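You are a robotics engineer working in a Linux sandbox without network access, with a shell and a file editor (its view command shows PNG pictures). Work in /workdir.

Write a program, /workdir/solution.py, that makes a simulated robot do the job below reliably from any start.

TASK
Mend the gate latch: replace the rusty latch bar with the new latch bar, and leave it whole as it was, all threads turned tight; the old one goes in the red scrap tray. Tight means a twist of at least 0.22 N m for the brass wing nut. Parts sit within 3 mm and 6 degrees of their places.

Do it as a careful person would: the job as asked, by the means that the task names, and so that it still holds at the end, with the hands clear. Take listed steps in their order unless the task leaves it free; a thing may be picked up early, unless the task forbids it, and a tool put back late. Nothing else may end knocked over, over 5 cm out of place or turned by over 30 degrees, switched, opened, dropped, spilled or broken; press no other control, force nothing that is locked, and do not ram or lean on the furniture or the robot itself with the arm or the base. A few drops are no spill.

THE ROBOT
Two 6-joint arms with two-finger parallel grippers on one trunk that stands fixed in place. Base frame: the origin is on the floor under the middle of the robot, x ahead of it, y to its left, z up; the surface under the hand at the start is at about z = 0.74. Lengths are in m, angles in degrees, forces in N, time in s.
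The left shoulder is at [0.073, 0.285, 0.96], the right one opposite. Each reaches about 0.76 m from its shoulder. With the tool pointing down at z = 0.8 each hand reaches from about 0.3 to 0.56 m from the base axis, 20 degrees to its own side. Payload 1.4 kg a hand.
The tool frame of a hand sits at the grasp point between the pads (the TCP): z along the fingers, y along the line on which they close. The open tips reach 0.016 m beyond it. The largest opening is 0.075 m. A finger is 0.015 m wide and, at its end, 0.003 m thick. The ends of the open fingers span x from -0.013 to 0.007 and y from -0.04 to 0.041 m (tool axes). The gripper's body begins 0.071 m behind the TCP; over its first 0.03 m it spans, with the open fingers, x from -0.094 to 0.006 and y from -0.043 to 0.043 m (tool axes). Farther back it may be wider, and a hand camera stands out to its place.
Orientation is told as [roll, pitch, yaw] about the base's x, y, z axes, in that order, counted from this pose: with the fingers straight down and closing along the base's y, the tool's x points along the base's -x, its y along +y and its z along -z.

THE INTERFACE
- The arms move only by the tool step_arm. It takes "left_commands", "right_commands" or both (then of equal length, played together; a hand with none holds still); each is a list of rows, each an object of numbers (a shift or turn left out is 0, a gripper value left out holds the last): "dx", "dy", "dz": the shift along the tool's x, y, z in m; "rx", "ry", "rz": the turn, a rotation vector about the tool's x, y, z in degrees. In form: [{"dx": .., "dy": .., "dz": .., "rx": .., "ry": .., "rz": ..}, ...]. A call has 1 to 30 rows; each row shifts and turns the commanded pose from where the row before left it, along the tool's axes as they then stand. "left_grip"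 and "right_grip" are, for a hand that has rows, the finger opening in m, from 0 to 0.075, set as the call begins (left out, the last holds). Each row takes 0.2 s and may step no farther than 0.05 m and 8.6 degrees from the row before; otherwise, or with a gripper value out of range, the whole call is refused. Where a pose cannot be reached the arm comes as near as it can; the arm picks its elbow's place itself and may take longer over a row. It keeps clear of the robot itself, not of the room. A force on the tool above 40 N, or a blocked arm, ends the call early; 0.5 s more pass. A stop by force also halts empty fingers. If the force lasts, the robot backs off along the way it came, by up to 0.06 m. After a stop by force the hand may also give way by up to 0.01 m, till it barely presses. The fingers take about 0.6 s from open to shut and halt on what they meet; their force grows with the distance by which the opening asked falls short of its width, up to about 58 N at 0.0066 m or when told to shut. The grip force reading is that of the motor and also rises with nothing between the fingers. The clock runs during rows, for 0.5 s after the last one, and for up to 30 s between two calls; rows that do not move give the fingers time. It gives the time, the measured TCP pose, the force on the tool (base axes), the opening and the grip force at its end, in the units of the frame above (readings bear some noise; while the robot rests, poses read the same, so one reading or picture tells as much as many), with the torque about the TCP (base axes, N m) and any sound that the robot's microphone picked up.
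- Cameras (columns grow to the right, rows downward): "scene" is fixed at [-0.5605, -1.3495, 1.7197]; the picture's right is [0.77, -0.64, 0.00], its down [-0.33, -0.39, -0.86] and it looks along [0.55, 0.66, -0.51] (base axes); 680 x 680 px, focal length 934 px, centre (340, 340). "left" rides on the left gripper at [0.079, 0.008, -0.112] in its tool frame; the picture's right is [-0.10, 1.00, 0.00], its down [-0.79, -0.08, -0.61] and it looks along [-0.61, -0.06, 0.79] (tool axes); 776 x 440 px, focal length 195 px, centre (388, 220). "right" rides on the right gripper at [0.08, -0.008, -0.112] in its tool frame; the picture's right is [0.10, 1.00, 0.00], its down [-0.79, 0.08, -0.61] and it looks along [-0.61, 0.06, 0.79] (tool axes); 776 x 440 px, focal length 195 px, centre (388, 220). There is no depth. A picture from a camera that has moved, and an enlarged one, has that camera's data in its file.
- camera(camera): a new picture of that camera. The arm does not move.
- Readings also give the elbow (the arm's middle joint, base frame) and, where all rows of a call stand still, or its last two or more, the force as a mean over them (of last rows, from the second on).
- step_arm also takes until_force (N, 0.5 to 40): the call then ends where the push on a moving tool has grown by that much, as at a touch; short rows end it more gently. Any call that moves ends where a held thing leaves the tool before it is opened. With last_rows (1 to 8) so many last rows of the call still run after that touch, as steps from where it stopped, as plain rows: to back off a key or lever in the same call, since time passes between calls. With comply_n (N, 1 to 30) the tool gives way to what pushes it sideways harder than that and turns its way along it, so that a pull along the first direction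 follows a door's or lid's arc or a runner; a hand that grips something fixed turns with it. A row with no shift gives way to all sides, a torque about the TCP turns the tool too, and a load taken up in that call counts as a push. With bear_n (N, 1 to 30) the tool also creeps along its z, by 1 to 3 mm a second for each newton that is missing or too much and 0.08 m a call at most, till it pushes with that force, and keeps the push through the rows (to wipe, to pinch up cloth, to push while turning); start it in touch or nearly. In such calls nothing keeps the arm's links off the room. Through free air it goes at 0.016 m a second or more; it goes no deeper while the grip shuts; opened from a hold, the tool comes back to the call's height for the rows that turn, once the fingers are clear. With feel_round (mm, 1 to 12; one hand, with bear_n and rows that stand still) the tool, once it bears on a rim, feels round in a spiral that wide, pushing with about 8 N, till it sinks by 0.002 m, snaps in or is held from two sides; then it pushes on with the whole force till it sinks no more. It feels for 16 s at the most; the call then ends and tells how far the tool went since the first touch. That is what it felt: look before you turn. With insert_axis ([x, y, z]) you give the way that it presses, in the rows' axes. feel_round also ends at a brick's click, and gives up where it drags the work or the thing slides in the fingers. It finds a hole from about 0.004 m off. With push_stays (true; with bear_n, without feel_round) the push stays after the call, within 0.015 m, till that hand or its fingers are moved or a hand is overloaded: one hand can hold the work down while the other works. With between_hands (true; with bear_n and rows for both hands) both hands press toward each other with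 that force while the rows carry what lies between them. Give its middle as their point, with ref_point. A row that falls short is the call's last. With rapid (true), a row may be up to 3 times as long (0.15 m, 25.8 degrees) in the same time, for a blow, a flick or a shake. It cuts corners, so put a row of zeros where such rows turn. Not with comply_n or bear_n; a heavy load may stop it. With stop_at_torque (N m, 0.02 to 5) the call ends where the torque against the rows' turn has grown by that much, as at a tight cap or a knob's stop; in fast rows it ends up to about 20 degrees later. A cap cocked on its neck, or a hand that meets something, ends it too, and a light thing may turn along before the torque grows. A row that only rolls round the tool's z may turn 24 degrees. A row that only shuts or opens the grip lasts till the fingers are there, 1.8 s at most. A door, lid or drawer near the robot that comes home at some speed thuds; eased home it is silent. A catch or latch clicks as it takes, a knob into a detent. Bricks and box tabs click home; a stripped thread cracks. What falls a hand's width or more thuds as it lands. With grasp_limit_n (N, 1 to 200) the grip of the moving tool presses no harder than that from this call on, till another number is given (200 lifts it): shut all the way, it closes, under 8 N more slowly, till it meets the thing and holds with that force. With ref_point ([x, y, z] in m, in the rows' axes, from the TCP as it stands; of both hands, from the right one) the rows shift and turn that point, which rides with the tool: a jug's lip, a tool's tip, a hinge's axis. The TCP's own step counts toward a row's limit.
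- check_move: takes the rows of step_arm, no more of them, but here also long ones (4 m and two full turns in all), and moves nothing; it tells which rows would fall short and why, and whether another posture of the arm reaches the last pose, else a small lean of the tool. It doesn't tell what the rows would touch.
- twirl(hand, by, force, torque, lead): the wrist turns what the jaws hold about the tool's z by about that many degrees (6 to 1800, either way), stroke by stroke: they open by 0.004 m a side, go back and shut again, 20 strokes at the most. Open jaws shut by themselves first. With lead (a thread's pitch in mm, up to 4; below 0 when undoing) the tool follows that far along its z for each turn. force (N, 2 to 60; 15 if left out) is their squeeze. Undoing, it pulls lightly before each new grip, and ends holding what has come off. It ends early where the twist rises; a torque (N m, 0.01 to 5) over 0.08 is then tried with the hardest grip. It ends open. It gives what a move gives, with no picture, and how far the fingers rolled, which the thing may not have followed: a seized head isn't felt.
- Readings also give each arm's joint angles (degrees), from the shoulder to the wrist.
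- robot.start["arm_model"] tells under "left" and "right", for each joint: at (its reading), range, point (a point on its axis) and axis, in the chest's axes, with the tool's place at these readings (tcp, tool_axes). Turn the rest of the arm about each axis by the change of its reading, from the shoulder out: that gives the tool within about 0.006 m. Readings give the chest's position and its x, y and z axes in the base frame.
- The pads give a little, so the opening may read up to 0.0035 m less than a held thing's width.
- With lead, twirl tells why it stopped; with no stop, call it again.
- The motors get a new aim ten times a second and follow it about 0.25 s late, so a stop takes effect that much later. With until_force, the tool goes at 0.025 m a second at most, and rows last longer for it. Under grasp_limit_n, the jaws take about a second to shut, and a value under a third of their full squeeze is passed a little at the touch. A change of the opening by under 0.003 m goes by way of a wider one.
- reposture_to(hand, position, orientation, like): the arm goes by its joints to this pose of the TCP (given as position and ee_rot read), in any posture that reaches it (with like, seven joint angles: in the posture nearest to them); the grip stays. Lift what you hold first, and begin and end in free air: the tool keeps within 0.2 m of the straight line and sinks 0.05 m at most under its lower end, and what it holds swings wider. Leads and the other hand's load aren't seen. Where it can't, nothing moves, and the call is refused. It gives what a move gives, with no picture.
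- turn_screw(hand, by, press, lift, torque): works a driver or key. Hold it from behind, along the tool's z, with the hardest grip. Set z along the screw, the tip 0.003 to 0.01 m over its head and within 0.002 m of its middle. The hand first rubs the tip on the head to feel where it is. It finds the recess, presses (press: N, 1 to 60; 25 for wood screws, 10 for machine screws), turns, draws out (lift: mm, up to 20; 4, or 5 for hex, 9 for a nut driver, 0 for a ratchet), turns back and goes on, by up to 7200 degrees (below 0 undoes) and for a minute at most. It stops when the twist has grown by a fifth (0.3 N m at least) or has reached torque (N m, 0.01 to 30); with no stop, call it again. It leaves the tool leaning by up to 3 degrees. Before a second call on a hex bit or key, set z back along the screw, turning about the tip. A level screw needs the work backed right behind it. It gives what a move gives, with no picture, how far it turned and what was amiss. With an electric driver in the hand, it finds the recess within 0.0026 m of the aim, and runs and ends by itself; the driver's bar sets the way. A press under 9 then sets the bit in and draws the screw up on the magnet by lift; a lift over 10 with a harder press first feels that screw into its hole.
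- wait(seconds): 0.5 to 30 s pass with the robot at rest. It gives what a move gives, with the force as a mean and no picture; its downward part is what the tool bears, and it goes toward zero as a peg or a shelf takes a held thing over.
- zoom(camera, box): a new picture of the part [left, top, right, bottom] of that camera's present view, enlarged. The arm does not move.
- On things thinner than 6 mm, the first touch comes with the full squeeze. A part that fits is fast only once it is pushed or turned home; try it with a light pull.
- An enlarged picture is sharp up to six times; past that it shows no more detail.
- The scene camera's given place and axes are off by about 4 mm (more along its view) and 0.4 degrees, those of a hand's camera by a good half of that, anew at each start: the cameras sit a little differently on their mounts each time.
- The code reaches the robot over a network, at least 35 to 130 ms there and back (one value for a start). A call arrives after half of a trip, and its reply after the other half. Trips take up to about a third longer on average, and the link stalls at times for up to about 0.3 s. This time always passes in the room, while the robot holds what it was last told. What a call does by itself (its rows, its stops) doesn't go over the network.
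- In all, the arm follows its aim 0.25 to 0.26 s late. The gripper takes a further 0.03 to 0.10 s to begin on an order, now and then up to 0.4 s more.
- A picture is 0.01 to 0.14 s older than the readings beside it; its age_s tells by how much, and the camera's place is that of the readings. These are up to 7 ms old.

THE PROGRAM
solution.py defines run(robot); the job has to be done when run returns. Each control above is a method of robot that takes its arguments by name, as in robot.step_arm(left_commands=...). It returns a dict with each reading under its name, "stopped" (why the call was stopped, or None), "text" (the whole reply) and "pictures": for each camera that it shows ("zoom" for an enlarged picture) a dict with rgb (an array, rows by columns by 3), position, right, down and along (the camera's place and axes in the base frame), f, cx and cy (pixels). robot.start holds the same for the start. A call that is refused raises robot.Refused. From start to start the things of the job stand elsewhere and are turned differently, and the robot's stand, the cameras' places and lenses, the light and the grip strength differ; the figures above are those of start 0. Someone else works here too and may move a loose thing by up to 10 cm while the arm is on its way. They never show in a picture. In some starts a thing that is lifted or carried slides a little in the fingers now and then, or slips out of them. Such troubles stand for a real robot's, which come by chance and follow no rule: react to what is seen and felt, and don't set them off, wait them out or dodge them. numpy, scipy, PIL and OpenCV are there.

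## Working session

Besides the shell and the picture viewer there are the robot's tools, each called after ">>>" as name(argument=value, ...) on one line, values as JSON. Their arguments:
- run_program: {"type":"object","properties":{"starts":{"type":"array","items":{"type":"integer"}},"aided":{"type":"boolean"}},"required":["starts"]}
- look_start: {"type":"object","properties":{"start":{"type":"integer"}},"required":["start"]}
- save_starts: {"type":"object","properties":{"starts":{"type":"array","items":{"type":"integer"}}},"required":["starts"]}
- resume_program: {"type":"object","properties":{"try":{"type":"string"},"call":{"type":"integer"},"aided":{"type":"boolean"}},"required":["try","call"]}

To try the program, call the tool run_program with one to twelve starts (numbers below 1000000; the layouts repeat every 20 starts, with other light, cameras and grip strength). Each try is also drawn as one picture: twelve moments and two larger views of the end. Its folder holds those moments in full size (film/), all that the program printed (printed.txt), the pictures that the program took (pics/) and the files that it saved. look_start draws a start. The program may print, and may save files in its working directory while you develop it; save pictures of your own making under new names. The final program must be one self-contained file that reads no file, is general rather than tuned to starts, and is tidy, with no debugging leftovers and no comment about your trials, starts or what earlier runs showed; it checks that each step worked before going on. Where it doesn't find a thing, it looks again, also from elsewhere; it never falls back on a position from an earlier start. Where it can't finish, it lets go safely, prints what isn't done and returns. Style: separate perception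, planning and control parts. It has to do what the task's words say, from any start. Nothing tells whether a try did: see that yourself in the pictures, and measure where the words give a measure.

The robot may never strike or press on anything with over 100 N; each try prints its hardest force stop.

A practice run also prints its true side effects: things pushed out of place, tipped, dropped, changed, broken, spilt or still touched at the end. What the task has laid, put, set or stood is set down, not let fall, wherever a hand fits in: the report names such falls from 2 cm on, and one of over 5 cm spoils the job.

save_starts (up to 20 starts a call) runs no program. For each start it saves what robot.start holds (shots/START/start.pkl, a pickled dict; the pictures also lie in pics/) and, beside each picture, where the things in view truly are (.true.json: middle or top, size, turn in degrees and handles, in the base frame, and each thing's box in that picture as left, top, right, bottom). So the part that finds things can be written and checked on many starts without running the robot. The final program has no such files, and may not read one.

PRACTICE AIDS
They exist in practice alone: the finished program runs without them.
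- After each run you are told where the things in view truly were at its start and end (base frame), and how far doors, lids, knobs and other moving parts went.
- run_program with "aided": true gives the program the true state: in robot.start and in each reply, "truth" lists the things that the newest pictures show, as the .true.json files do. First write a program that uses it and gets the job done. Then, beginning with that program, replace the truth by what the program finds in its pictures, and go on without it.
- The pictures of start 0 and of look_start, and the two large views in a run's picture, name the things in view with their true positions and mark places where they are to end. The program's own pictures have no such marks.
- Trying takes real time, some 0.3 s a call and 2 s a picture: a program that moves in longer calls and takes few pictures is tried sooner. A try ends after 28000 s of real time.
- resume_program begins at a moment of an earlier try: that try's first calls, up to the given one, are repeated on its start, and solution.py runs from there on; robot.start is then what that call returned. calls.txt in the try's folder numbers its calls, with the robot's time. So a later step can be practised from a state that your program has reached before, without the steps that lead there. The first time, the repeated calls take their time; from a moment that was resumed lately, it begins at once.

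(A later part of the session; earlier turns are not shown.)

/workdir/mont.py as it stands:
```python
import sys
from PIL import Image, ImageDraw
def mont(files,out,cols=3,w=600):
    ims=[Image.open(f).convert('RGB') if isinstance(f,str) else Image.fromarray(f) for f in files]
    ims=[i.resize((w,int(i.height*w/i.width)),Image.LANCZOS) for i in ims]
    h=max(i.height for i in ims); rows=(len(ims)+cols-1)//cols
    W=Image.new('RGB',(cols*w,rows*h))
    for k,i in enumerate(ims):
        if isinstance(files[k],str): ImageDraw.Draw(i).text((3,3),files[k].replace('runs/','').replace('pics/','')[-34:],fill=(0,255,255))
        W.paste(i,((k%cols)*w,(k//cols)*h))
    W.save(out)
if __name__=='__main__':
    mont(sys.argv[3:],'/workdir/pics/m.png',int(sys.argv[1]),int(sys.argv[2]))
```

```bash
cd /workdir && ls && cmp solution.py solution_022.py && echo same && ls runs | tail -30 && ls runs/022_start136 && cat runs/022_start136/printed.txt
```

```text
F.pkl
P1.pkl
ba.py
cal010.pkl
dev.py
e.py
exp0.py
exp1.py
exp2.py
exp3.py
exp4.py
exp5.py
exp6.py
go.sh
mk.sh
mock.py
mont.py
mt.sh
p2.sh
par.sh
pics
pm.py
poses3.pkl
replay.py
runs
shots
sn.py
solution.py
solution_018.py
solution_022.py
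src
src_old
src_v1
src_v2
src_v3
src_v4
src_v5
src_v6
src_v7
src_v8
src_v9
start0
sub.py
t1.py
t10.py
t11.py
t12.py
t13.py
t14.py
t15.py
t16.py
t17.py
t18.py
t19.py
t2.py
t20.py
t21.py
t22.py
t23.py
t24.py
t25.py
t26.py
t27.py
t28.py
t3.py
t30.py
t31.py
t32.py
t33.py
t34.py
t35.py
t36.py
t37.py
t38.py
t39.py
t4.py
t40.py
t41.py
t42.py
t43.py
t44.py
t45.py
t46.py
t47.py
t48.py
t49.py
t5.py
t50.py
t51.py
t52.py
t53.py
t54.py
t55.py
t56.py
t57.py
t6.py
t60.py
t61.py
t62.py
t63.py
t64.py
t65.py
t66.py
t67.py
t68.py
t7.py
t8.py
t9.py
tab.py
tr.sh
util.py
same
017_start87
017_start90
017_start99
018_start120
018_start121
018_start122
018_start123
018_start124
018_start125
018_start126
018_start127
018_start128
018_start129
018_start130
018_start131
019_start130
020_start99
021_start99
022_start132
022_start133
022_start134
022_start135
022_start136
022_start137
022_start138
022_start139
022_start142
022_start145
022_start150
022_start152
calls.txt
film
film.png
pics
printed.txt
solution.py
Setback: the rosette is not where it was.
Setback: the pivot wing nut is not as it was left.
The pivot wing nut took a twist of 0.57 N m.
The near wing nut took a twist of 0.43 N m.
The far wing nut took a twist of 0.56 N m.
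The gate latch is mended.
```

View /workdir/runs/022_start136/film.png

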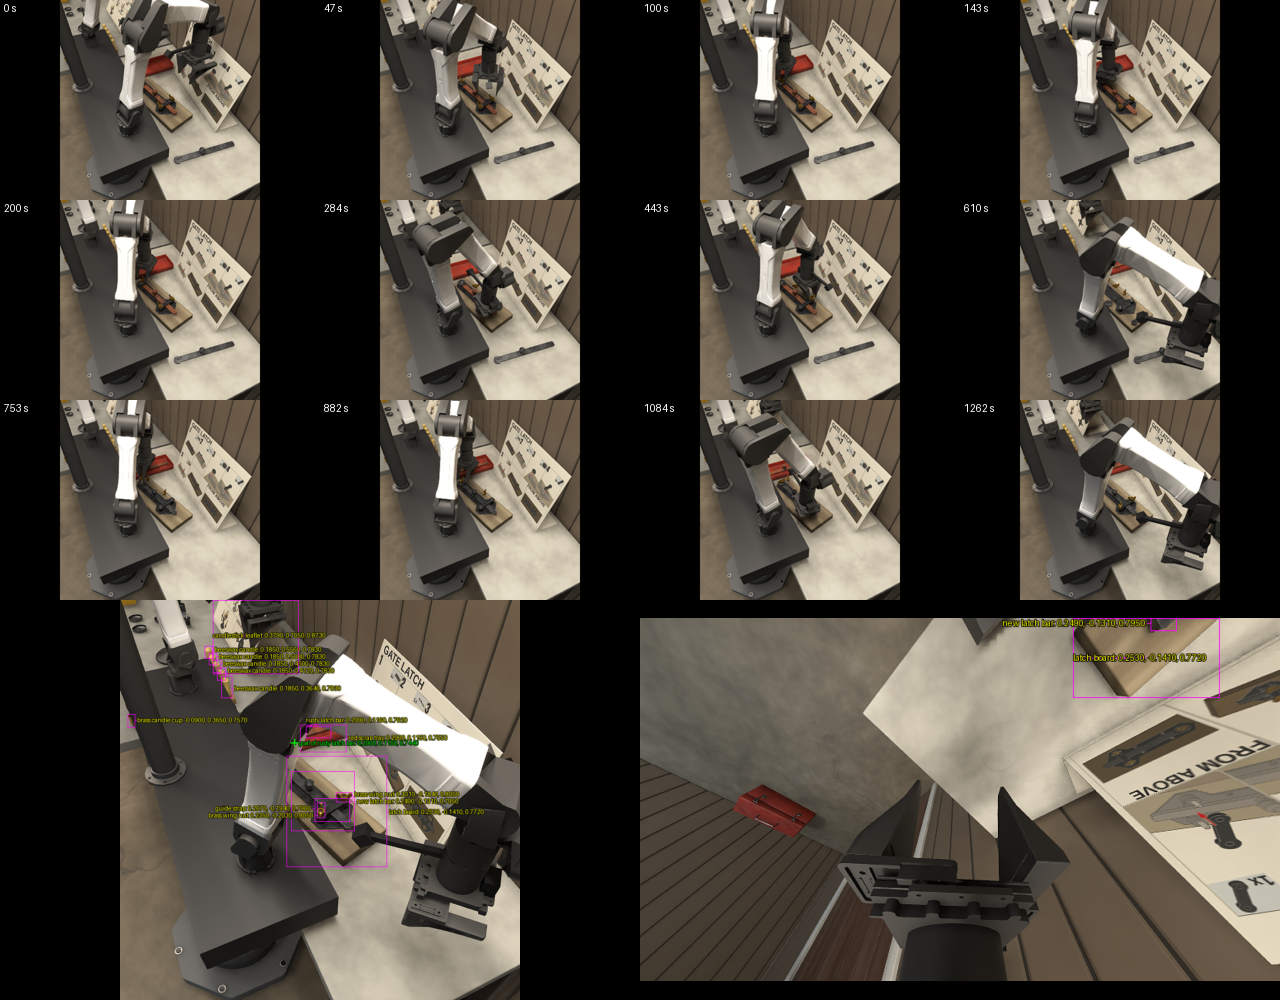

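```bash
cd /workdir && ls runs/022_start136/pics/*.png | tail -8 && tail -25 runs/022_start136/calls.txt | cut -c1-160 && python3 mont.py 2 776 $(ls runs/022_start136/pics/*.png | tail -4)
```

```text
runs/022_start136/pics/924_zoom.png
runs/022_start136/pics/929_zoom.png
runs/022_start136/pics/941_zoom.png
runs/022_start136/pics/955_zoom.png
runs/022_start136/pics/963_zoom.png
runs/022_start136/pics/965_zoom.png
runs/022_start136/pics/967_zoom.png
runs/022_start136/pics/969_zoom.png
887 1235.1 s step_arm
888 1236.1 s step_arm
889 1237.1 s step_arm
890 1238.1 s step_arm
891 1239.1 s step_arm
892 1240.1 s step_arm
893 1240.9 s step_arm
894 1242.2 s step_arm
895 1245.2 s step_arm
896 1245.3 s zoom
897 1246.4 s step_arm
898 1247.2 s step_arm
899 1248.0 s step_arm
900 1248.8 s step_arm
901 1249.6 s step_arm
902 1250.6 s step_arm
903 1252.0 s step_arm
904 1252.1 s zoom
905 1254.5 s step_arm
906 1254.6 s zoom
907 1256.7 s step_arm
908 1256.8 s zoom
909 1259.0 s step_arm
910 1259.1 s zoom
911 1262.3 s step_arm
```

View /workdir/pics/m.png

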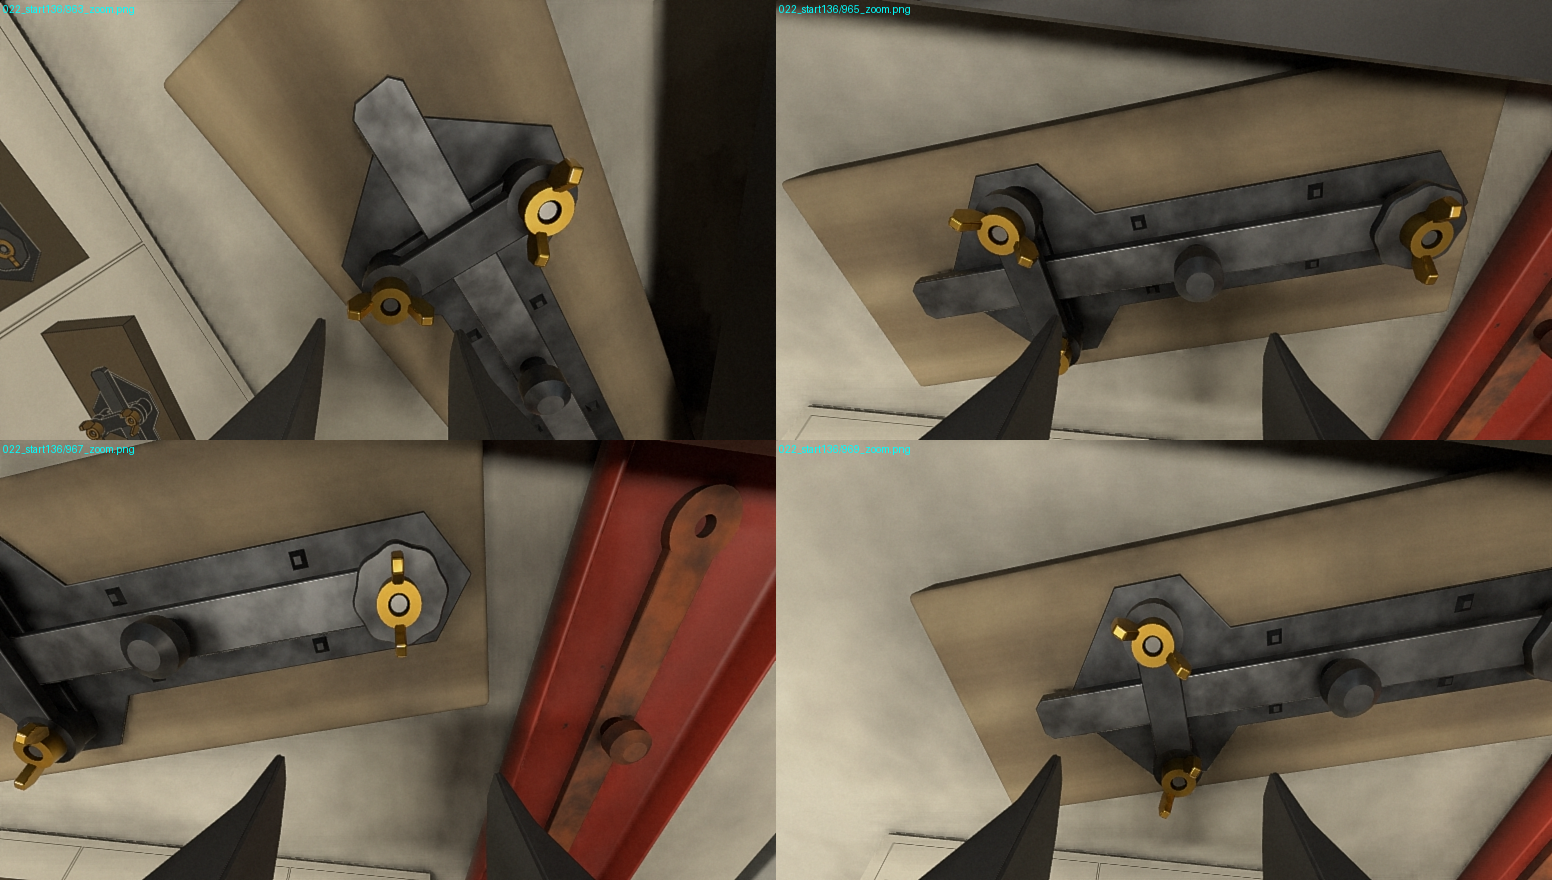

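```bash
cd /workdir && wc -l src/*.py && cat src/h_job.py
```

```text
   225 src/a_geometry.py
   311 src/b_models.py
   244 src/c_fit.py
   108 src/d_scene.py
   315 src/e_scene.py
   379 src/f_plan.py
   175 src/g_arm.py
   270 src/h_job.py
   346 src/i_job.py
  2373 total
class Worker:
    """Looking, taking and putting, with one arm at a time."""

    WIDE_OPEN = 0.075
    RUB = np.r_[circle(1.0 * MM, count=8), np.zeros((1, 2))]

    def __init__(self, robot):
        self.scene = Scene(robot)
        self.arms = {side: Arm(robot, side, self.scene.calibration) for side in Calibration.SIDES}
        self.planner = Planner(self.scene, self.arms)
        self.resting = set()
        self.lost = {self.scene.board}

    def travel(self, arm, goal, grip=None):
        """Bring a hand to a pose by a free way, after the other has made room."""
        for other in self.arms.values():
            if other is not arm:
                self.rest(other)
        self.resting.discard(arm)
        self.planner.active = arm
        self._go(arm, goal, grip)

    def rest(self, arm):
        if arm not in self.resting:
            self._go(arm, Planner.RESTS[arm.side])
            self.resting.add(arm)

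    def _go(self, arm, goal, grip=None):
        change, way = difference(goal, arm.aim), []
        if grip and grip < arm.opening - 3 * MM:
            arm.grip(grip)
        if np.linalg.norm(change[:2]) > 0.012 or np.linalg.norm(change[3:]) > 8 * DEG:
            opening = grip or arm.opening
            way, _ = self.planner.route(arm, arm.aim, goal, opening, arm.held, arm.in_hand)
        if arm.held:
            arm.move(way + [goal], stride=0.015, swing=6)
        else:
            arm.move(way + [goal], grip, stride=0.035, swing=12)

    def look(self, arm, wide=False):
        """A picture, by which the arm is corrected if it is over the board."""
        scene = self.scene
        view = scene.picture(arm, wide)
        offset = np.abs(apply(inverse(scene.board.pose), arm.pose[:3, 3])[:2])
        if np.all(offset < (0.2, 0.13)) and not scene.align(arm, view):
            if np.all(offset < (0.15, 0.055)):
                self.lost.add(scene.board)
                raise Trouble("the latch board is not where it was")
        return view

    def overlook(self, point, arms=None, yaw=0.0, height=0.9):
        arm, pose = self.planner.vantage(point, arms, yaw, height)
        self.travel(arm, pose, self.WIDE_OPEN)
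        return arm

    def find_board(self):
        """Look from high up for the board, and for the leaflet that stands behind it."""
        scene, arm = self.scene, self.arms["right"]
        for lookout in [None] * (scene.board.pose is None) + Planner.LOOKOUTS:
            if lookout is not None:
                self.travel(arm, lookout, self.WIDE_OPEN)
            view = scene.picture(arm, wide=True)
            glimpsed = scene.board not in self.lost or scene.glimpse_board(view)
            if glimpsed and scene.align(arm, view):
                self.lost.discard(scene.board)
                if scene.sight_leaflet(view) > 1:
                    break
        if scene.board in self.lost:
            raise Trouble("the latch board is nowhere to be seen")

    def find(self, thing):
        """Search for a thing where it was, from several sides, and then all over the table."""
        scene, best = self.scene, 0.0
        if thing is scene.board:
            return self.find_board()
        near = [] if thing.pose is None else [(thing.middle, yaw) for yaw in (0, 70, -70)]
        anywhere = [(scene.board.middle + (x, y, 0), 0)
                    for x in (0, 0.12, -0.1) for y in (0, -0.3, 0.27, -0.15, 0.14)]
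        for count, (point, yaw) in enumerate(near + anywhere, 1):
            arm = self.overlook(point, yaw=yaw)
            for wide in (False, True):
                view, least = self.look(arm, wide), max(best, Scene.LIKELY)
                best = max(best, scene.seek(view, thing, shift(*point), 0.15 + 0.15 * wide, least))
                if best > Scene.SURE or (best and wide and count >= len(near)):
                    return self.lost.discard(thing)
        raise Trouble(f"the {thing.name} is nowhere to be seen")

    def hover(self, arm, part, grasp, opening):
        """Go over a part and measure it. Tells whether it lies much as it was thought to."""
        thought = part.pose
        self.travel(arm, raised(thought @ grasp.pose, Planner.HOVER), opening)
        if not self.scene.measure(self.look(arm), part):
            raise Trouble(f"the {part.name} is not where it was")
        return (apart(thought, part.pose, part.kind.solid.extremes) < 3 * part.kind.coarseness * MM
                and tilt_of(part.pose @ inverse(thought)) < 6)

    def close_in(self, arm, part, grasp):
        """Lower the open fingers round a part that has just been measured, and shut them.

        Beside a flat part they go right down to the ground."""
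        goal = part.pose @ grasp.pose
        arm.move([raised(goal, 22 * MM), goal], stride=0.008)
        seen = self.scene.measure(self.look(arm), part, spread(1.5, 1, 1, 2), least=0.6)
        if arm.lag > 5 * MM or not seen:
            raise Trouble(f"the {part.name} is not between the fingers")
        arm.settle(part.pose @ grasp.pose, 1.0 * MM, tries=3)
        if part.lies_flat:
            arm.follow([raised(arm.aim, -3.5 * MM)])
        self.shut(arm, part, grasp)

    def shut(self, arm, part, grasp):
        if np.linalg.norm((arm.pose - arm.aim)[:2, 3]) > 6 * MM:
            raise Trouble(f"the hand is held up beside the {part.name}")
        arm.grip(0.0)
        if not max(1 * MM, grasp.width - 4.5 * MM) < arm.opening < grasp.width + 2.5 * MM:
            raise Trouble(f"the fingers have not got the {part.name}")

    def grab(self, part, targets, arms=None, grasps=None):
        """Grip a part so that it can go to one of the targets(part), and return the plan.

        Where no one grasp serves well, the part is first moved to a better place."""
        def onward():
            return self.planner.transfer(part, targets(part), arms, grasps)

        for _ in range(5):
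            plan = direct = onward()
            if not direct or (part.toppled and direct.cost > 8):
                relays = self.planner.relay_spots(part, onward)
                plan = cheapest(filter(None, [direct, self.planner.transfer(part, relays)]))
            if not plan:
                raise Trouble(f"no arm has room to take the {part.name}")
            if self.hover(plan.arm, part, plan.grasp, plan.grasp.opening):
                self.close_in(plan.arm, part, plan.grasp)
                plan.arm.take_on(part)
                if plan is direct:
                    return plan
                self.lift(plan.arm)
                self.put(plan.arm, relays)
        raise Trouble(f"the {part.name} does not stay put")

    def lift(self, arm):
        """Raise the held part, straight off the studs if it is among them."""
        part, start = arm.held, arm.aim
        lowest = part.outline[:, 2].min() - TABLE
        rise = 12 * MM + max(0.0, STUD_TOP - lowest) * (lowest > WOOD + 5 * MM)
        for goal in interpolate([start, raised(start, 7 * MM if part.toppled else rise)], 0.02):
            arm.follow(interpolate([arm.aim, goal], 0.005))
            if arm.lag < -(8 + part.kind.weight) * MM:
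                with contextlib.suppress(Trouble):
                    self.check_hold(arm)
                    if not self.scene.on_stud(part):
                        continue
                arm.follow(interpolate([arm.aim, start], 0.005))
                raise Trouble(f"the {part.name} is caught")
        self.check_hold(arm)

    def check_hold(self, arm):
        """Measure how the held part sits in the fingers, if these let it be seen."""
        if arm.hold.makeshift:
            return
        if not self.scene.measure_held(self.look(arm), arm):
            raise Trouble(f"the {arm.held.name} has shifted in the fingers")
        arm.in_hand = inverse(arm.pose) @ arm.held.pose

    def bring(self, arm, targets, height):
        """Carry the held part to so high over the best of some targets, and return that."""
        just_above = [(raised(target, 4 * MM), cost) for target, cost in targets]
        plan = self.planner.transfer(arm.held, just_above, [arm], [arm.hold])
        if not plan:
            raise Trouble(f"there is no room to put the {arm.held.name} down")
        target = raised(plan.target, -4 * MM)
        self.travel(arm, raised(target @ arm.hold.pose, height))
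        return target

    def press_down(self, arm, goal, farthest=16):
        """Lower the hand to goal, and on till what it holds bears on something."""
        for depth in np.arange(3, farthest, 2) * MM:
            arm.follow(interpolate([arm.aim, raised(goal, -depth)], 0.003))
            if arm.lag > 2.2 * MM:
                return
        raise Trouble(f"the {arm.held.name} has not touched down")

    def let_go(self, arm, opening=None):
        """Open the fingers where they are and draw them up."""
        arm.give_up()
        arm.follow([arm.pose])
        arm.grip(opening or min(self.WIDE_OPEN, arm.opening + 12 * MM))
        arm.move([raised(arm.aim, np.clip(0.9 - arm.aim[2, 3], 0, Planner.HOVER))], stride=0.01)

    def set_down(self, arm, target):
        """Lower the held part to a target just below it, and let go."""
        self.need_room(arm, [raised(target @ arm.hold.pose, 5 * MM)])
        self.press_down(arm, target @ arm.hold.pose)
        self.let_go(arm)

    def put(self, arm, targets):
        """Set the held part down at the best of some targets, and see how it lies."""
        part, target = arm.held, self.bring(arm, targets, 12 * MM)
        with contextlib.suppress(Trouble):
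            self.check_hold(arm)
        self.set_down(arm, target)
        scene, view = self.scene, self.look(arm)
        if not (scene.measure(view, part) or scene.seek(view, part, shift(*part.middle), 0.05)):
            raise Trouble(f"the {part.name} does not lie where it was put")

    def move_part(self, part, targets):
        arm = self.grab(part, targets).arm
        self.lift(arm)
        self.put(arm, targets(part))

    def over_seat(self, arm, height, yaw=0.0, aside=(0.0, 0.0)):
        """The tool's pose that has the held part so high over its seat."""
        return self.scene.seat(arm.held) @ planar(*aside, height, yaw) @ arm.hold.pose

    def need_room(self, arm, poses):
        if self.planner.room(arm, poses, arm.opening, arm.held).min() < -0.2:
            raise Trouble(f"the {arm.held.name} sits too far askew in the fingers")

    def work_down(self, arm, height, slack, yaw=0.0):
        """Lower the held part along its studs till it is within slack of a height over its seat.

        Where it sticks, it is rubbed round toward the studs' axes. Tells whether it got there."""
        part, scene = arm.held, self.scene
        holes, aside = np.array(part.kind.holes) * MM, np.zeros(2)
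        way = interpolate([arm.aim, self.over_seat(arm, height, yaw)], 1.5 * MM)
        for _ in range(6):
            self.need_room(arm, [raised(way[-1], slack)])
            arm.follow(way)
            self.check_hold(arm)
            seen = apply(scene.from_seat(part), holes)
            if scene.on_stud(part) and seen[:, 2].max() < height + slack:
                return True
            aside = np.clip(aside - 0.8 * seen[:, :2].mean(axis=0), -4 * MM, 4 * MM)
            way = [self.over_seat(arm, height, yaw, aside + step) for step in self.RUB]
        return False

    def thread_on(self, arm, sink, yaw=0.0):
        """Bring the held part's holes onto their studs, and so far below the tops of these."""
        part = arm.held
        mouth, holes = STUD_TOP - part.seat[2, 3], np.array(part.kind.holes) * MM
        self.need_room(arm, [self.over_seat(arm, mouth + 10 * MM, yaw)])
        self.travel(arm, self.over_seat(arm, mouth + 10 * MM, yaw))
        for _ in range(3):
            self.check_hold(arm)
            way = [self.over_seat(arm, mouth + height * MM, yaw) for height in (4, 2)]
            self.need_room(arm, way)
            arm.move(way, stride=0.004)
            self.check_hold(arm)
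            self.need_room(arm, [self.over_seat(arm, mouth + 2 * MM, yaw)])
            arm.settle(self.over_seat(arm, mouth + MM, yaw), 0.5 * MM, apply(arm.in_hand, holes))
            if self.work_down(arm, mouth - 5.5 * MM, 5.5 * MM - sink, yaw):
                return
            arm.move([raised(arm.aim, 15 * MM)], stride=0.004)
        raise Trouble(f"the {part.name} does not go onto its stud")

    def recover(self):
        """Set down whatever a hand still holds, let go and back off."""
        for arm in set(self.arms.values()) - self.resting:
            with contextlib.suppress(Trouble):
                if arm.held and not self.scene.on_stud(arm.held):
                    spots = self.planner.free_spots(arm.held)
                    if arm.held is self.scene.rusty_bar:
                        spots += self.planner.tray_spots(arm.held)
                    self.put(arm, spots)
                    continue
            with contextlib.suppress(Trouble):
                if arm.held:
                    self.press_down(arm, arm.aim, farthest=200)
            with contextlib.suppress(Trouble):
                self.let_go(arm)
```

```bash
cd /workdir && cat src/i_job.py
```

```text
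class NutWorker(Worker):
    """Undoing and tightening wing nuts, stroke by stroke."""

    FREE_HEIGHT = TABLE + STUD_TOP - 3 * MM
    TWIST = 0.38
    TWIST_AT_A_SLIP = 0.27
    TWIST_PER_DEGREE = 0.021
    MOST_TURNS = 10

    def __init__(self, robot):
        super().__init__(robot)
        self.tight = {}

    def plan_turning(self, nut):
        plan = self.planner.turning(nut)
        if not plan:
            raise Trouble(f"no arm has room to turn the {nut.name}")
        return plan

    def regrip(self, nut, plan, undoing):
        """The grasp on a nut that leaves the longest stroke, and the hand's yaw for it."""
        wings = yaw_of(self.scene.from_seat(nut))
        if undoing:
            yaw = plan.low + (wings + 90 - plan.low) % plan.period
        else:
            yaw = plan.high - (plan.high - wings - 90) % plan.period
        return nut_grasp(yaw - wings, plan.lean), yaw

    def swing(self, nut, plan, yaws, heights, grip=None, arch=0.0):
        """Turn the hand round a nut's stud between two yaws and two heights over the seat."""
        steps = np.linspace(*np.transpose([yaws, heights]), int(abs(yaws[1] - yaws[0]) / 15) + 2)
        steps[:-1, 1] += arch
        plan.arm.follow([raised(self.scene.seat(nut), height) @ nut_grasp(yaw, plan.lean).pose
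                         for yaw, height in steps[1:]], grip)

    def stroke(self, nut, plan, start, end, press=0.0):
        """Turn the gripped nut along its thread."""
        rise, height = PITCH * (end - start) / 360, self.scene.from_seat(nut)[2, 3] - press
        width = plan.arm.opening
        self.swing(nut, plan, (start, end), (height, height + rise))
        nut.pose = nut.pose @ planar(0, 0, rise, end - start)
        if abs(plan.arm.opening - width) > 2 * MM:
            raise Trouble(f"the fingers have slipped off the {nut.name}")

    def centre_on_stud(self, nut, height):
        nut.pose = self.scene.seat(nut) @ planar(0, 0, height, yaw_of(self.scene.from_seat(nut)))

    def measure_on_stud(self, arm, nut):
        """Measure a nut on its stud and return its height over the seat."""
        scene, view = self.scene, self.look(arm)
        expected = scene.from_seat(nut)[2, 3]
        if not scene.measure(view, nut, spread(0.7, 1, 1.5, 8)):
            raise Trouble(f"the {nut.name} is not as it was left")
        self.centre_on_stud(nut, (expected + scene.from_seat(nut)[2, 3]) / 2)
        return scene.from_seat(nut)[2, 3]

    def grip_on_stud(self, nut, plan, undoing):
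        """Come down on a nut that is on its stud and grip it. Returns the hand's yaw."""
        grasp, yaw = self.regrip(nut, plan, undoing)
        before = yaw_of(nut.pose)
        if not self.hover(plan.arm, nut, grasp, Planner.ROUND_THE_WINGS):
            raise Trouble(f"the {nut.name} has moved")
        self.close_in(plan.arm, nut, grasp)
        self.centre_on_stud(nut, self.scene.from_seat(nut)[2, 3])
        return yaw + wrap(yaw_of(nut.pose) - before)

    def grip_anew(self, nut, plan, yaw, undoing):
        """Open, swing back and grip the nut again. Returns the hand's yaw."""
        arm, height = plan.arm, self.scene.from_seat(nut)[2, 3]
        self.swing(nut, plan, (yaw, yaw), (height, height), Planner.ROUND_THE_WINGS)
        grasp, start = self.regrip(nut, plan, undoing)
        self.swing(nut, plan, (yaw, start), (height, height), arch=5 * MM)
        arm.learn()
        before = yaw_of(nut.pose)
        self.measure_on_stud(arm, nut)
        change = wrap(yaw_of(nut.pose) - before)
        if abs(change) > 2:
            arm.move([nut.pose @ grasp.pose])
        arm.settle(nut.pose @ grasp.pose, 1.5 * MM, tries=2)
        self.shut(arm, nut, grasp)
        return start + change

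    def comes_off(self, arm, nut):
        """Pull lightly on a gripped nut, and a little more if in doubt. If it follows, keep it."""
        aim, before, resting = arm.aim, arm.pose[2, 3], nut.pose
        arm.take_on(nut)
        for pulls in ((2.5, 5), (7.5,)):
            arm.follow([raised(aim, before - aim[2, 3] + pull * MM) for pull in pulls])
            rise = arm.pose[2, 3] - before
            if rise > 2.8 * MM:
                return True
            if rise < 1.3 * MM:
                break
        arm.follow([aim])
        arm.give_up()
        nut.pose = resting
        return False

    def unscrew(self, nut):
        """Undo a nut and lay it aside."""
        plan = self.plan_turning(nut)
        arm, yaw = plan.arm, self.grip_on_stud(nut, plan, undoing=True)
        self.tight.pop(nut, None)
        for _ in range(self.MOST_TURNS * 360 // plan.period):
            self.stroke(nut, plan, yaw, plan.high)
            if nut.pose[2, 3] > self.FREE_HEIGHT and self.comes_off(arm, nut):
                self.lift(arm)
                return self.put(arm, self.planner.free_spots(nut))
            yaw = self.grip_anew(nut, plan, plan.high, undoing=True)
        raise Trouble(f"the {nut.name} does not come off")

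    def fetch(self, nut, plan):
        """Pick a nut up in a grasp that serves for turning it."""
        def on_its_stud(_):
            seat = self.scene.seat(nut)
            return [(seat @ planar(0, 0, 12 * MM, plan.high - yaw), 0.0) for yaw in yaws]

        yaws = range(0, 360, 90)
        self.grab(nut, on_its_stud, [plan.arm], [nut_grasp(yaw, plan.lean) for yaw in yaws])
        self.lift(plan.arm)

    def start_thread(self, nut, plan):
        """Turn the held nut onto its stud, pressing lightly, till it holds against a pull."""
        arm, scene, span = plan.arm, self.scene, plan.high - plan.low - 4
        for _ in range(3):
            yaw = plan.low + span - hand_angles(arm.hold.pose)[2]
            self.thread_on(arm, 0.5 * MM, yaw)
            height = scene.from_seat(nut)[2, 3]
            way = [self.over_seat(arm, height - 3 * MM - PITCH * angle / 360, yaw - angle)
                   for angle in np.linspace(0, span, int(span / 8) + 2)]
            self.need_room(arm, way)
            arm.follow(way)
            if not self.comes_off(arm, nut):
                return self.centre_on_stud(nut, height - PITCH * span / 360)
        raise Trouble(f"the {nut.name} does not catch its thread")

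    def turn_home(self, nut, plan, yaw, drags):
        """One stroke, in short steps once the nut is nearly down. If it got tight, the twist.

        drags collects what the wrist reads while the nut runs free."""
        twists = [0.26]
        while yaw > plan.low + 1:
            free_run = (self.scene.from_seat(nut)[2, 3] - 1.4 * MM) / PITCH * 360
            missing = self.TWIST + 0.08 - max(twists[-1], 0.0)
            angle = max(free_run, missing / self.TWIST_PER_DEGREE)
            start, yaw = yaw, max(plan.low, yaw - angle)
            self.stroke(nut, plan, start, yaw, press=1 * MM)
            if free_run > 270:
                drags.append(plan.arm.torque[2])
                continue
            twists.append(plan.arm.torque[2] - max(0.05, np.median(drags)))
            if twists[-1] > self.TWIST or min(twists[-3:]) > self.TWIST_AT_A_SLIP:
                return max(twists)
        return None

    def screw_tight(self, nut):
        """Put a nut on and turn it till the twist is well over what counts as tight."""
        plan, drags = self.plan_turning(nut), [0.1]
        arm, yaw = plan.arm, None
        if self.scene.on_stud(nut):
            yaw = self.grip_on_stud(nut, plan, undoing=False)
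            self.comes_off(arm, nut)
        else:
            self.fetch(nut, plan)
        if arm.held:
            self.start_thread(nut, plan)
            yaw = self.grip_anew(nut, plan, plan.low, undoing=False)
        for _ in range(self.MOST_TURNS * 360 // plan.period):
            if twist := self.turn_home(nut, plan, yaw, drags):
                self.tight[nut] = twist
                self.let_go(arm, Planner.ROUND_THE_WINGS)
                if self.measure_on_stud(arm, nut) > 2 * MM:
                    self.unscrew(nut)
                return
            yaw = self.grip_anew(nut, plan, plan.low, undoing=False)
        raise Trouble(f"the {nut.name} does not get tight")


class Mender(NutWorker):
    """The job: it always does next what the places of the parts show to be missing."""

    ATTEMPTS = 9
    SEARCHES = 3
    SLIDE = 18 * MM
    SURVEY_VIEWS = ((0, 0.92, 1.0), (60, 0.87, 0.6), (-60, 0.87, 0.8), (0, 0.95, 1.0))

    def __init__(self, robot):
        super().__init__(robot)
        self.surveyed, self.room_made, self.unchecked = False, False, set()

    def survey(self, board):
        """Let each arm learn its errors from several views of the board, and look round."""
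        scene = self.scene
        for side, thing, end in (("left", scene.tray, -0.12), ("right", scene.new_bar, 0.1)):
            arm, sightings = self.arms[side], 0
            for yaw, height, share in self.SURVEY_VIEWS:
                self.overlook(apply(board.pose, (end * share, 0, 0)), [arm], yaw, height)
                views = (scene.picture(arm, wide) for wide in (False, True))
                sightings += any(scene.align(arm, view) for view in views)
            if sightings < 3:
                raise Trouble(f"the {side} camera does not make out the latch board")
            view = self.look(arm, wide=True)
            scene.sight_leaflet(view)
            if scene.seek(view, thing, arm.pose, 0.4) < Scene.SURE:
                self.lost.add(thing)
        self.surveyed = True

    def make_room(self, board):
        """Slide the board by the bar's knob a little way from the robot, and find it again."""
        bar, ahead = self.scene.rusty_bar, shift(self.SLIDE)
        arm = self.grab(bar, lambda _: [(ahead @ bar.pose, 0.0)]).arm
        arm.give_up()
        self.room_made = True
        arm.shove(self.SLIDE)
        self.let_go(arm)
        self.lost |= {board, bar}

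    def set_upright(self, part):
        self.move_part(part, self.planner.righting_spots)

    def lay_aside(self, part):
        self.move_part(part, self.planner.free_spots)

    def scrap(self, bar):
        """Lay the bar in the tray, which is looked for beforehand, on arrival and afterwards."""
        scene, spots = self.scene, self.planner.tray_spots
        self.find(scene.tray)
        if scene.in_tray(bar):
            return
        arm = self.grab(bar, spots).arm
        self.lift(arm)
        self.bring(arm, spots(bar), 45 * MM)
        self.check_hold(arm)
        if not scene.seek(self.look(arm, wide=True), scene.tray, scene.tray.pose, 0.15, 0.6):
            raise Trouble("the scrap tray is not where it was")
        self.bring(arm, spots(bar), 40 * MM)
        self.put(arm, spots(bar))
        self.find(scene.tray)

    def fit(self, part):
        """Lay a part over its studs and down on its seat, or straighten it there."""
        def seats(_):
            return [(scene.seat(part) @ turn(z=yaw), 2.0 * bool(yaw))
                    for yaw in range(0, 360, part.kind.symmetry)]

        scene, symmetry = self.scene, part.kind.symmetry
        plan = self.grab(part, seats)
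        arm, yaw = plan.arm, yaw_of(inverse(scene.seat(part)) @ plan.target)
        part.pose = part.pose @ turn(z=-symmetry * round(yaw / symmetry))
        arm.take_on(part)
        astray = apart(part.pose, scene.seat(part), part.kind.solid.extremes)
        if astray > 0.025 or not scene.on_stud(part):
            self.lift(arm)
            self.thread_on(arm, 3 * MM)
        for height in np.arange(1.5 * MM, max(scene.from_seat(part)[2, 3], 2 * MM), 7 * MM)[::-1]:
            if not self.work_down(arm, height, 3 * MM):
                raise Trouble(f"the {part.name} sticks on its stud")
        self.set_down(arm, scene.seat(part))
        self.unchecked |= {part, scene.new_bar}
        if not scene.measure(self.look(arm), part):
            raise Trouble(f"the {part.name} does not lie where it was put")

    def fasten(self, nut):
        self.screw_tight(nut)
        if set(self.tight) == set(self.scene.nuts):
            self.unchecked = {self.scene.new_bar, self.scene.rosette, self.scene.strap}

    def inspect(self, part):
        """Measure a fitted part again, from more sides if it does not seem to be in its place."""
        scene, seen = self.scene, False
        self.unchecked.discard(part)
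        for yaw in (0, 50, -50):
            view = self.look(self.overlook(part.middle, yaw=yaw, height=0.865))
            seen |= scene.measure(view, part, spread(1.5, 0.4, 0.5, 3), least=0.6)
            if seen and scene.seated(part):
                return
        if not seen:
            raise Trouble(f"the {part.name} is not as it was left")

    def steps(self):
        """What is still to be done, in its order."""
        scene = self.scene
        fittings = [scene.new_bar, scene.rosette, scene.strap]
        yield from ((self.find, thing) for thing in [scene.board, scene.tray] + scene.parts
                    if thing in self.lost)
        if not self.surveyed:
            yield self.survey, scene.board
        if not scene.in_tray(scene.rusty_bar):
            if not self.room_made and any(map(self.planner.cramped, scene.nuts)):
                yield self.make_room, scene.board
            for part in scene.nuts + [scene.strap, scene.rosette]:
                if part.kind is NUT and scene.on_stud(part):
                    yield self.unscrew, part
                if not (part.toppled or self.planner.lies_aside(part)):
                    yield self.lay_aside, part
            yield self.scrap, scene.rusty_bar
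        yield from ((self.set_upright, part) for part in fittings + scene.nuts if part.toppled)
        for part in fittings:
            if not scene.seated(part):
                yield from ((self.unscrew, nut) for nut in scene.nuts_on(part))
                yield self.fit, part
        yield from ((self.inspect, part) for part in fittings if part in self.unchecked)
        yield from ((self.fasten, nut) for nut in scene.nuts if nut not in self.tight)

    def shortcomings(self):
        scene = self.scene
        if not self.surveyed or scene.tray.pose is None or scene.new_bar.pose is None:
            return ["the job is not begun"]
        return (["the rusty bar is not in the scrap tray"] * (not scene.in_tray(scene.rusty_bar))
                + [f"the {part.name} is not in its place" for part in scene.parts[1:]
                   if part in self.lost or not scene.seated(part)]
                + [f"the {nut.name} is not tight" for nut in scene.nuts if nut not in self.tight])

    def attempt(self, action, thing):
        """Do one step. If it fails, free the hands and have its thing looked for again."""
        try:
            action(thing)
        except Trouble as trouble:
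            print(f"Setback: {trouble}.")
            self.planner.mishaps.append((self.planner.active.side, self.planner.active.aim))
            self.recover()
            self.lost.add(thing)

    def mend(self):
        for arm in self.arms.values():
            self.scene.calibrate_mount(arm)
        attempts = collections.Counter()
        while step := next(self.steps(), None):
            action, thing = step
            attempts[step] += 1
            if attempts[step] > (self.SEARCHES if action == self.find else self.ATTEMPTS):
                break
            self.attempt(action, thing)
            if thing not in self.lost:
                attempts[self.find, thing] = 0
        for arm in self.arms.values():
            with contextlib.suppress(Trouble):
                self.rest(arm)
        for nut, twist in self.tight.items():
            print(f"The {nut.name} took a twist of {twist:.2f} N m.")
        missing = self.shortcomings()
        print(f"Not done: {'; '.join(missing)}." if missing else "The gate latch is mended.")


def run(robot):
    Mender(robot).mend()
```

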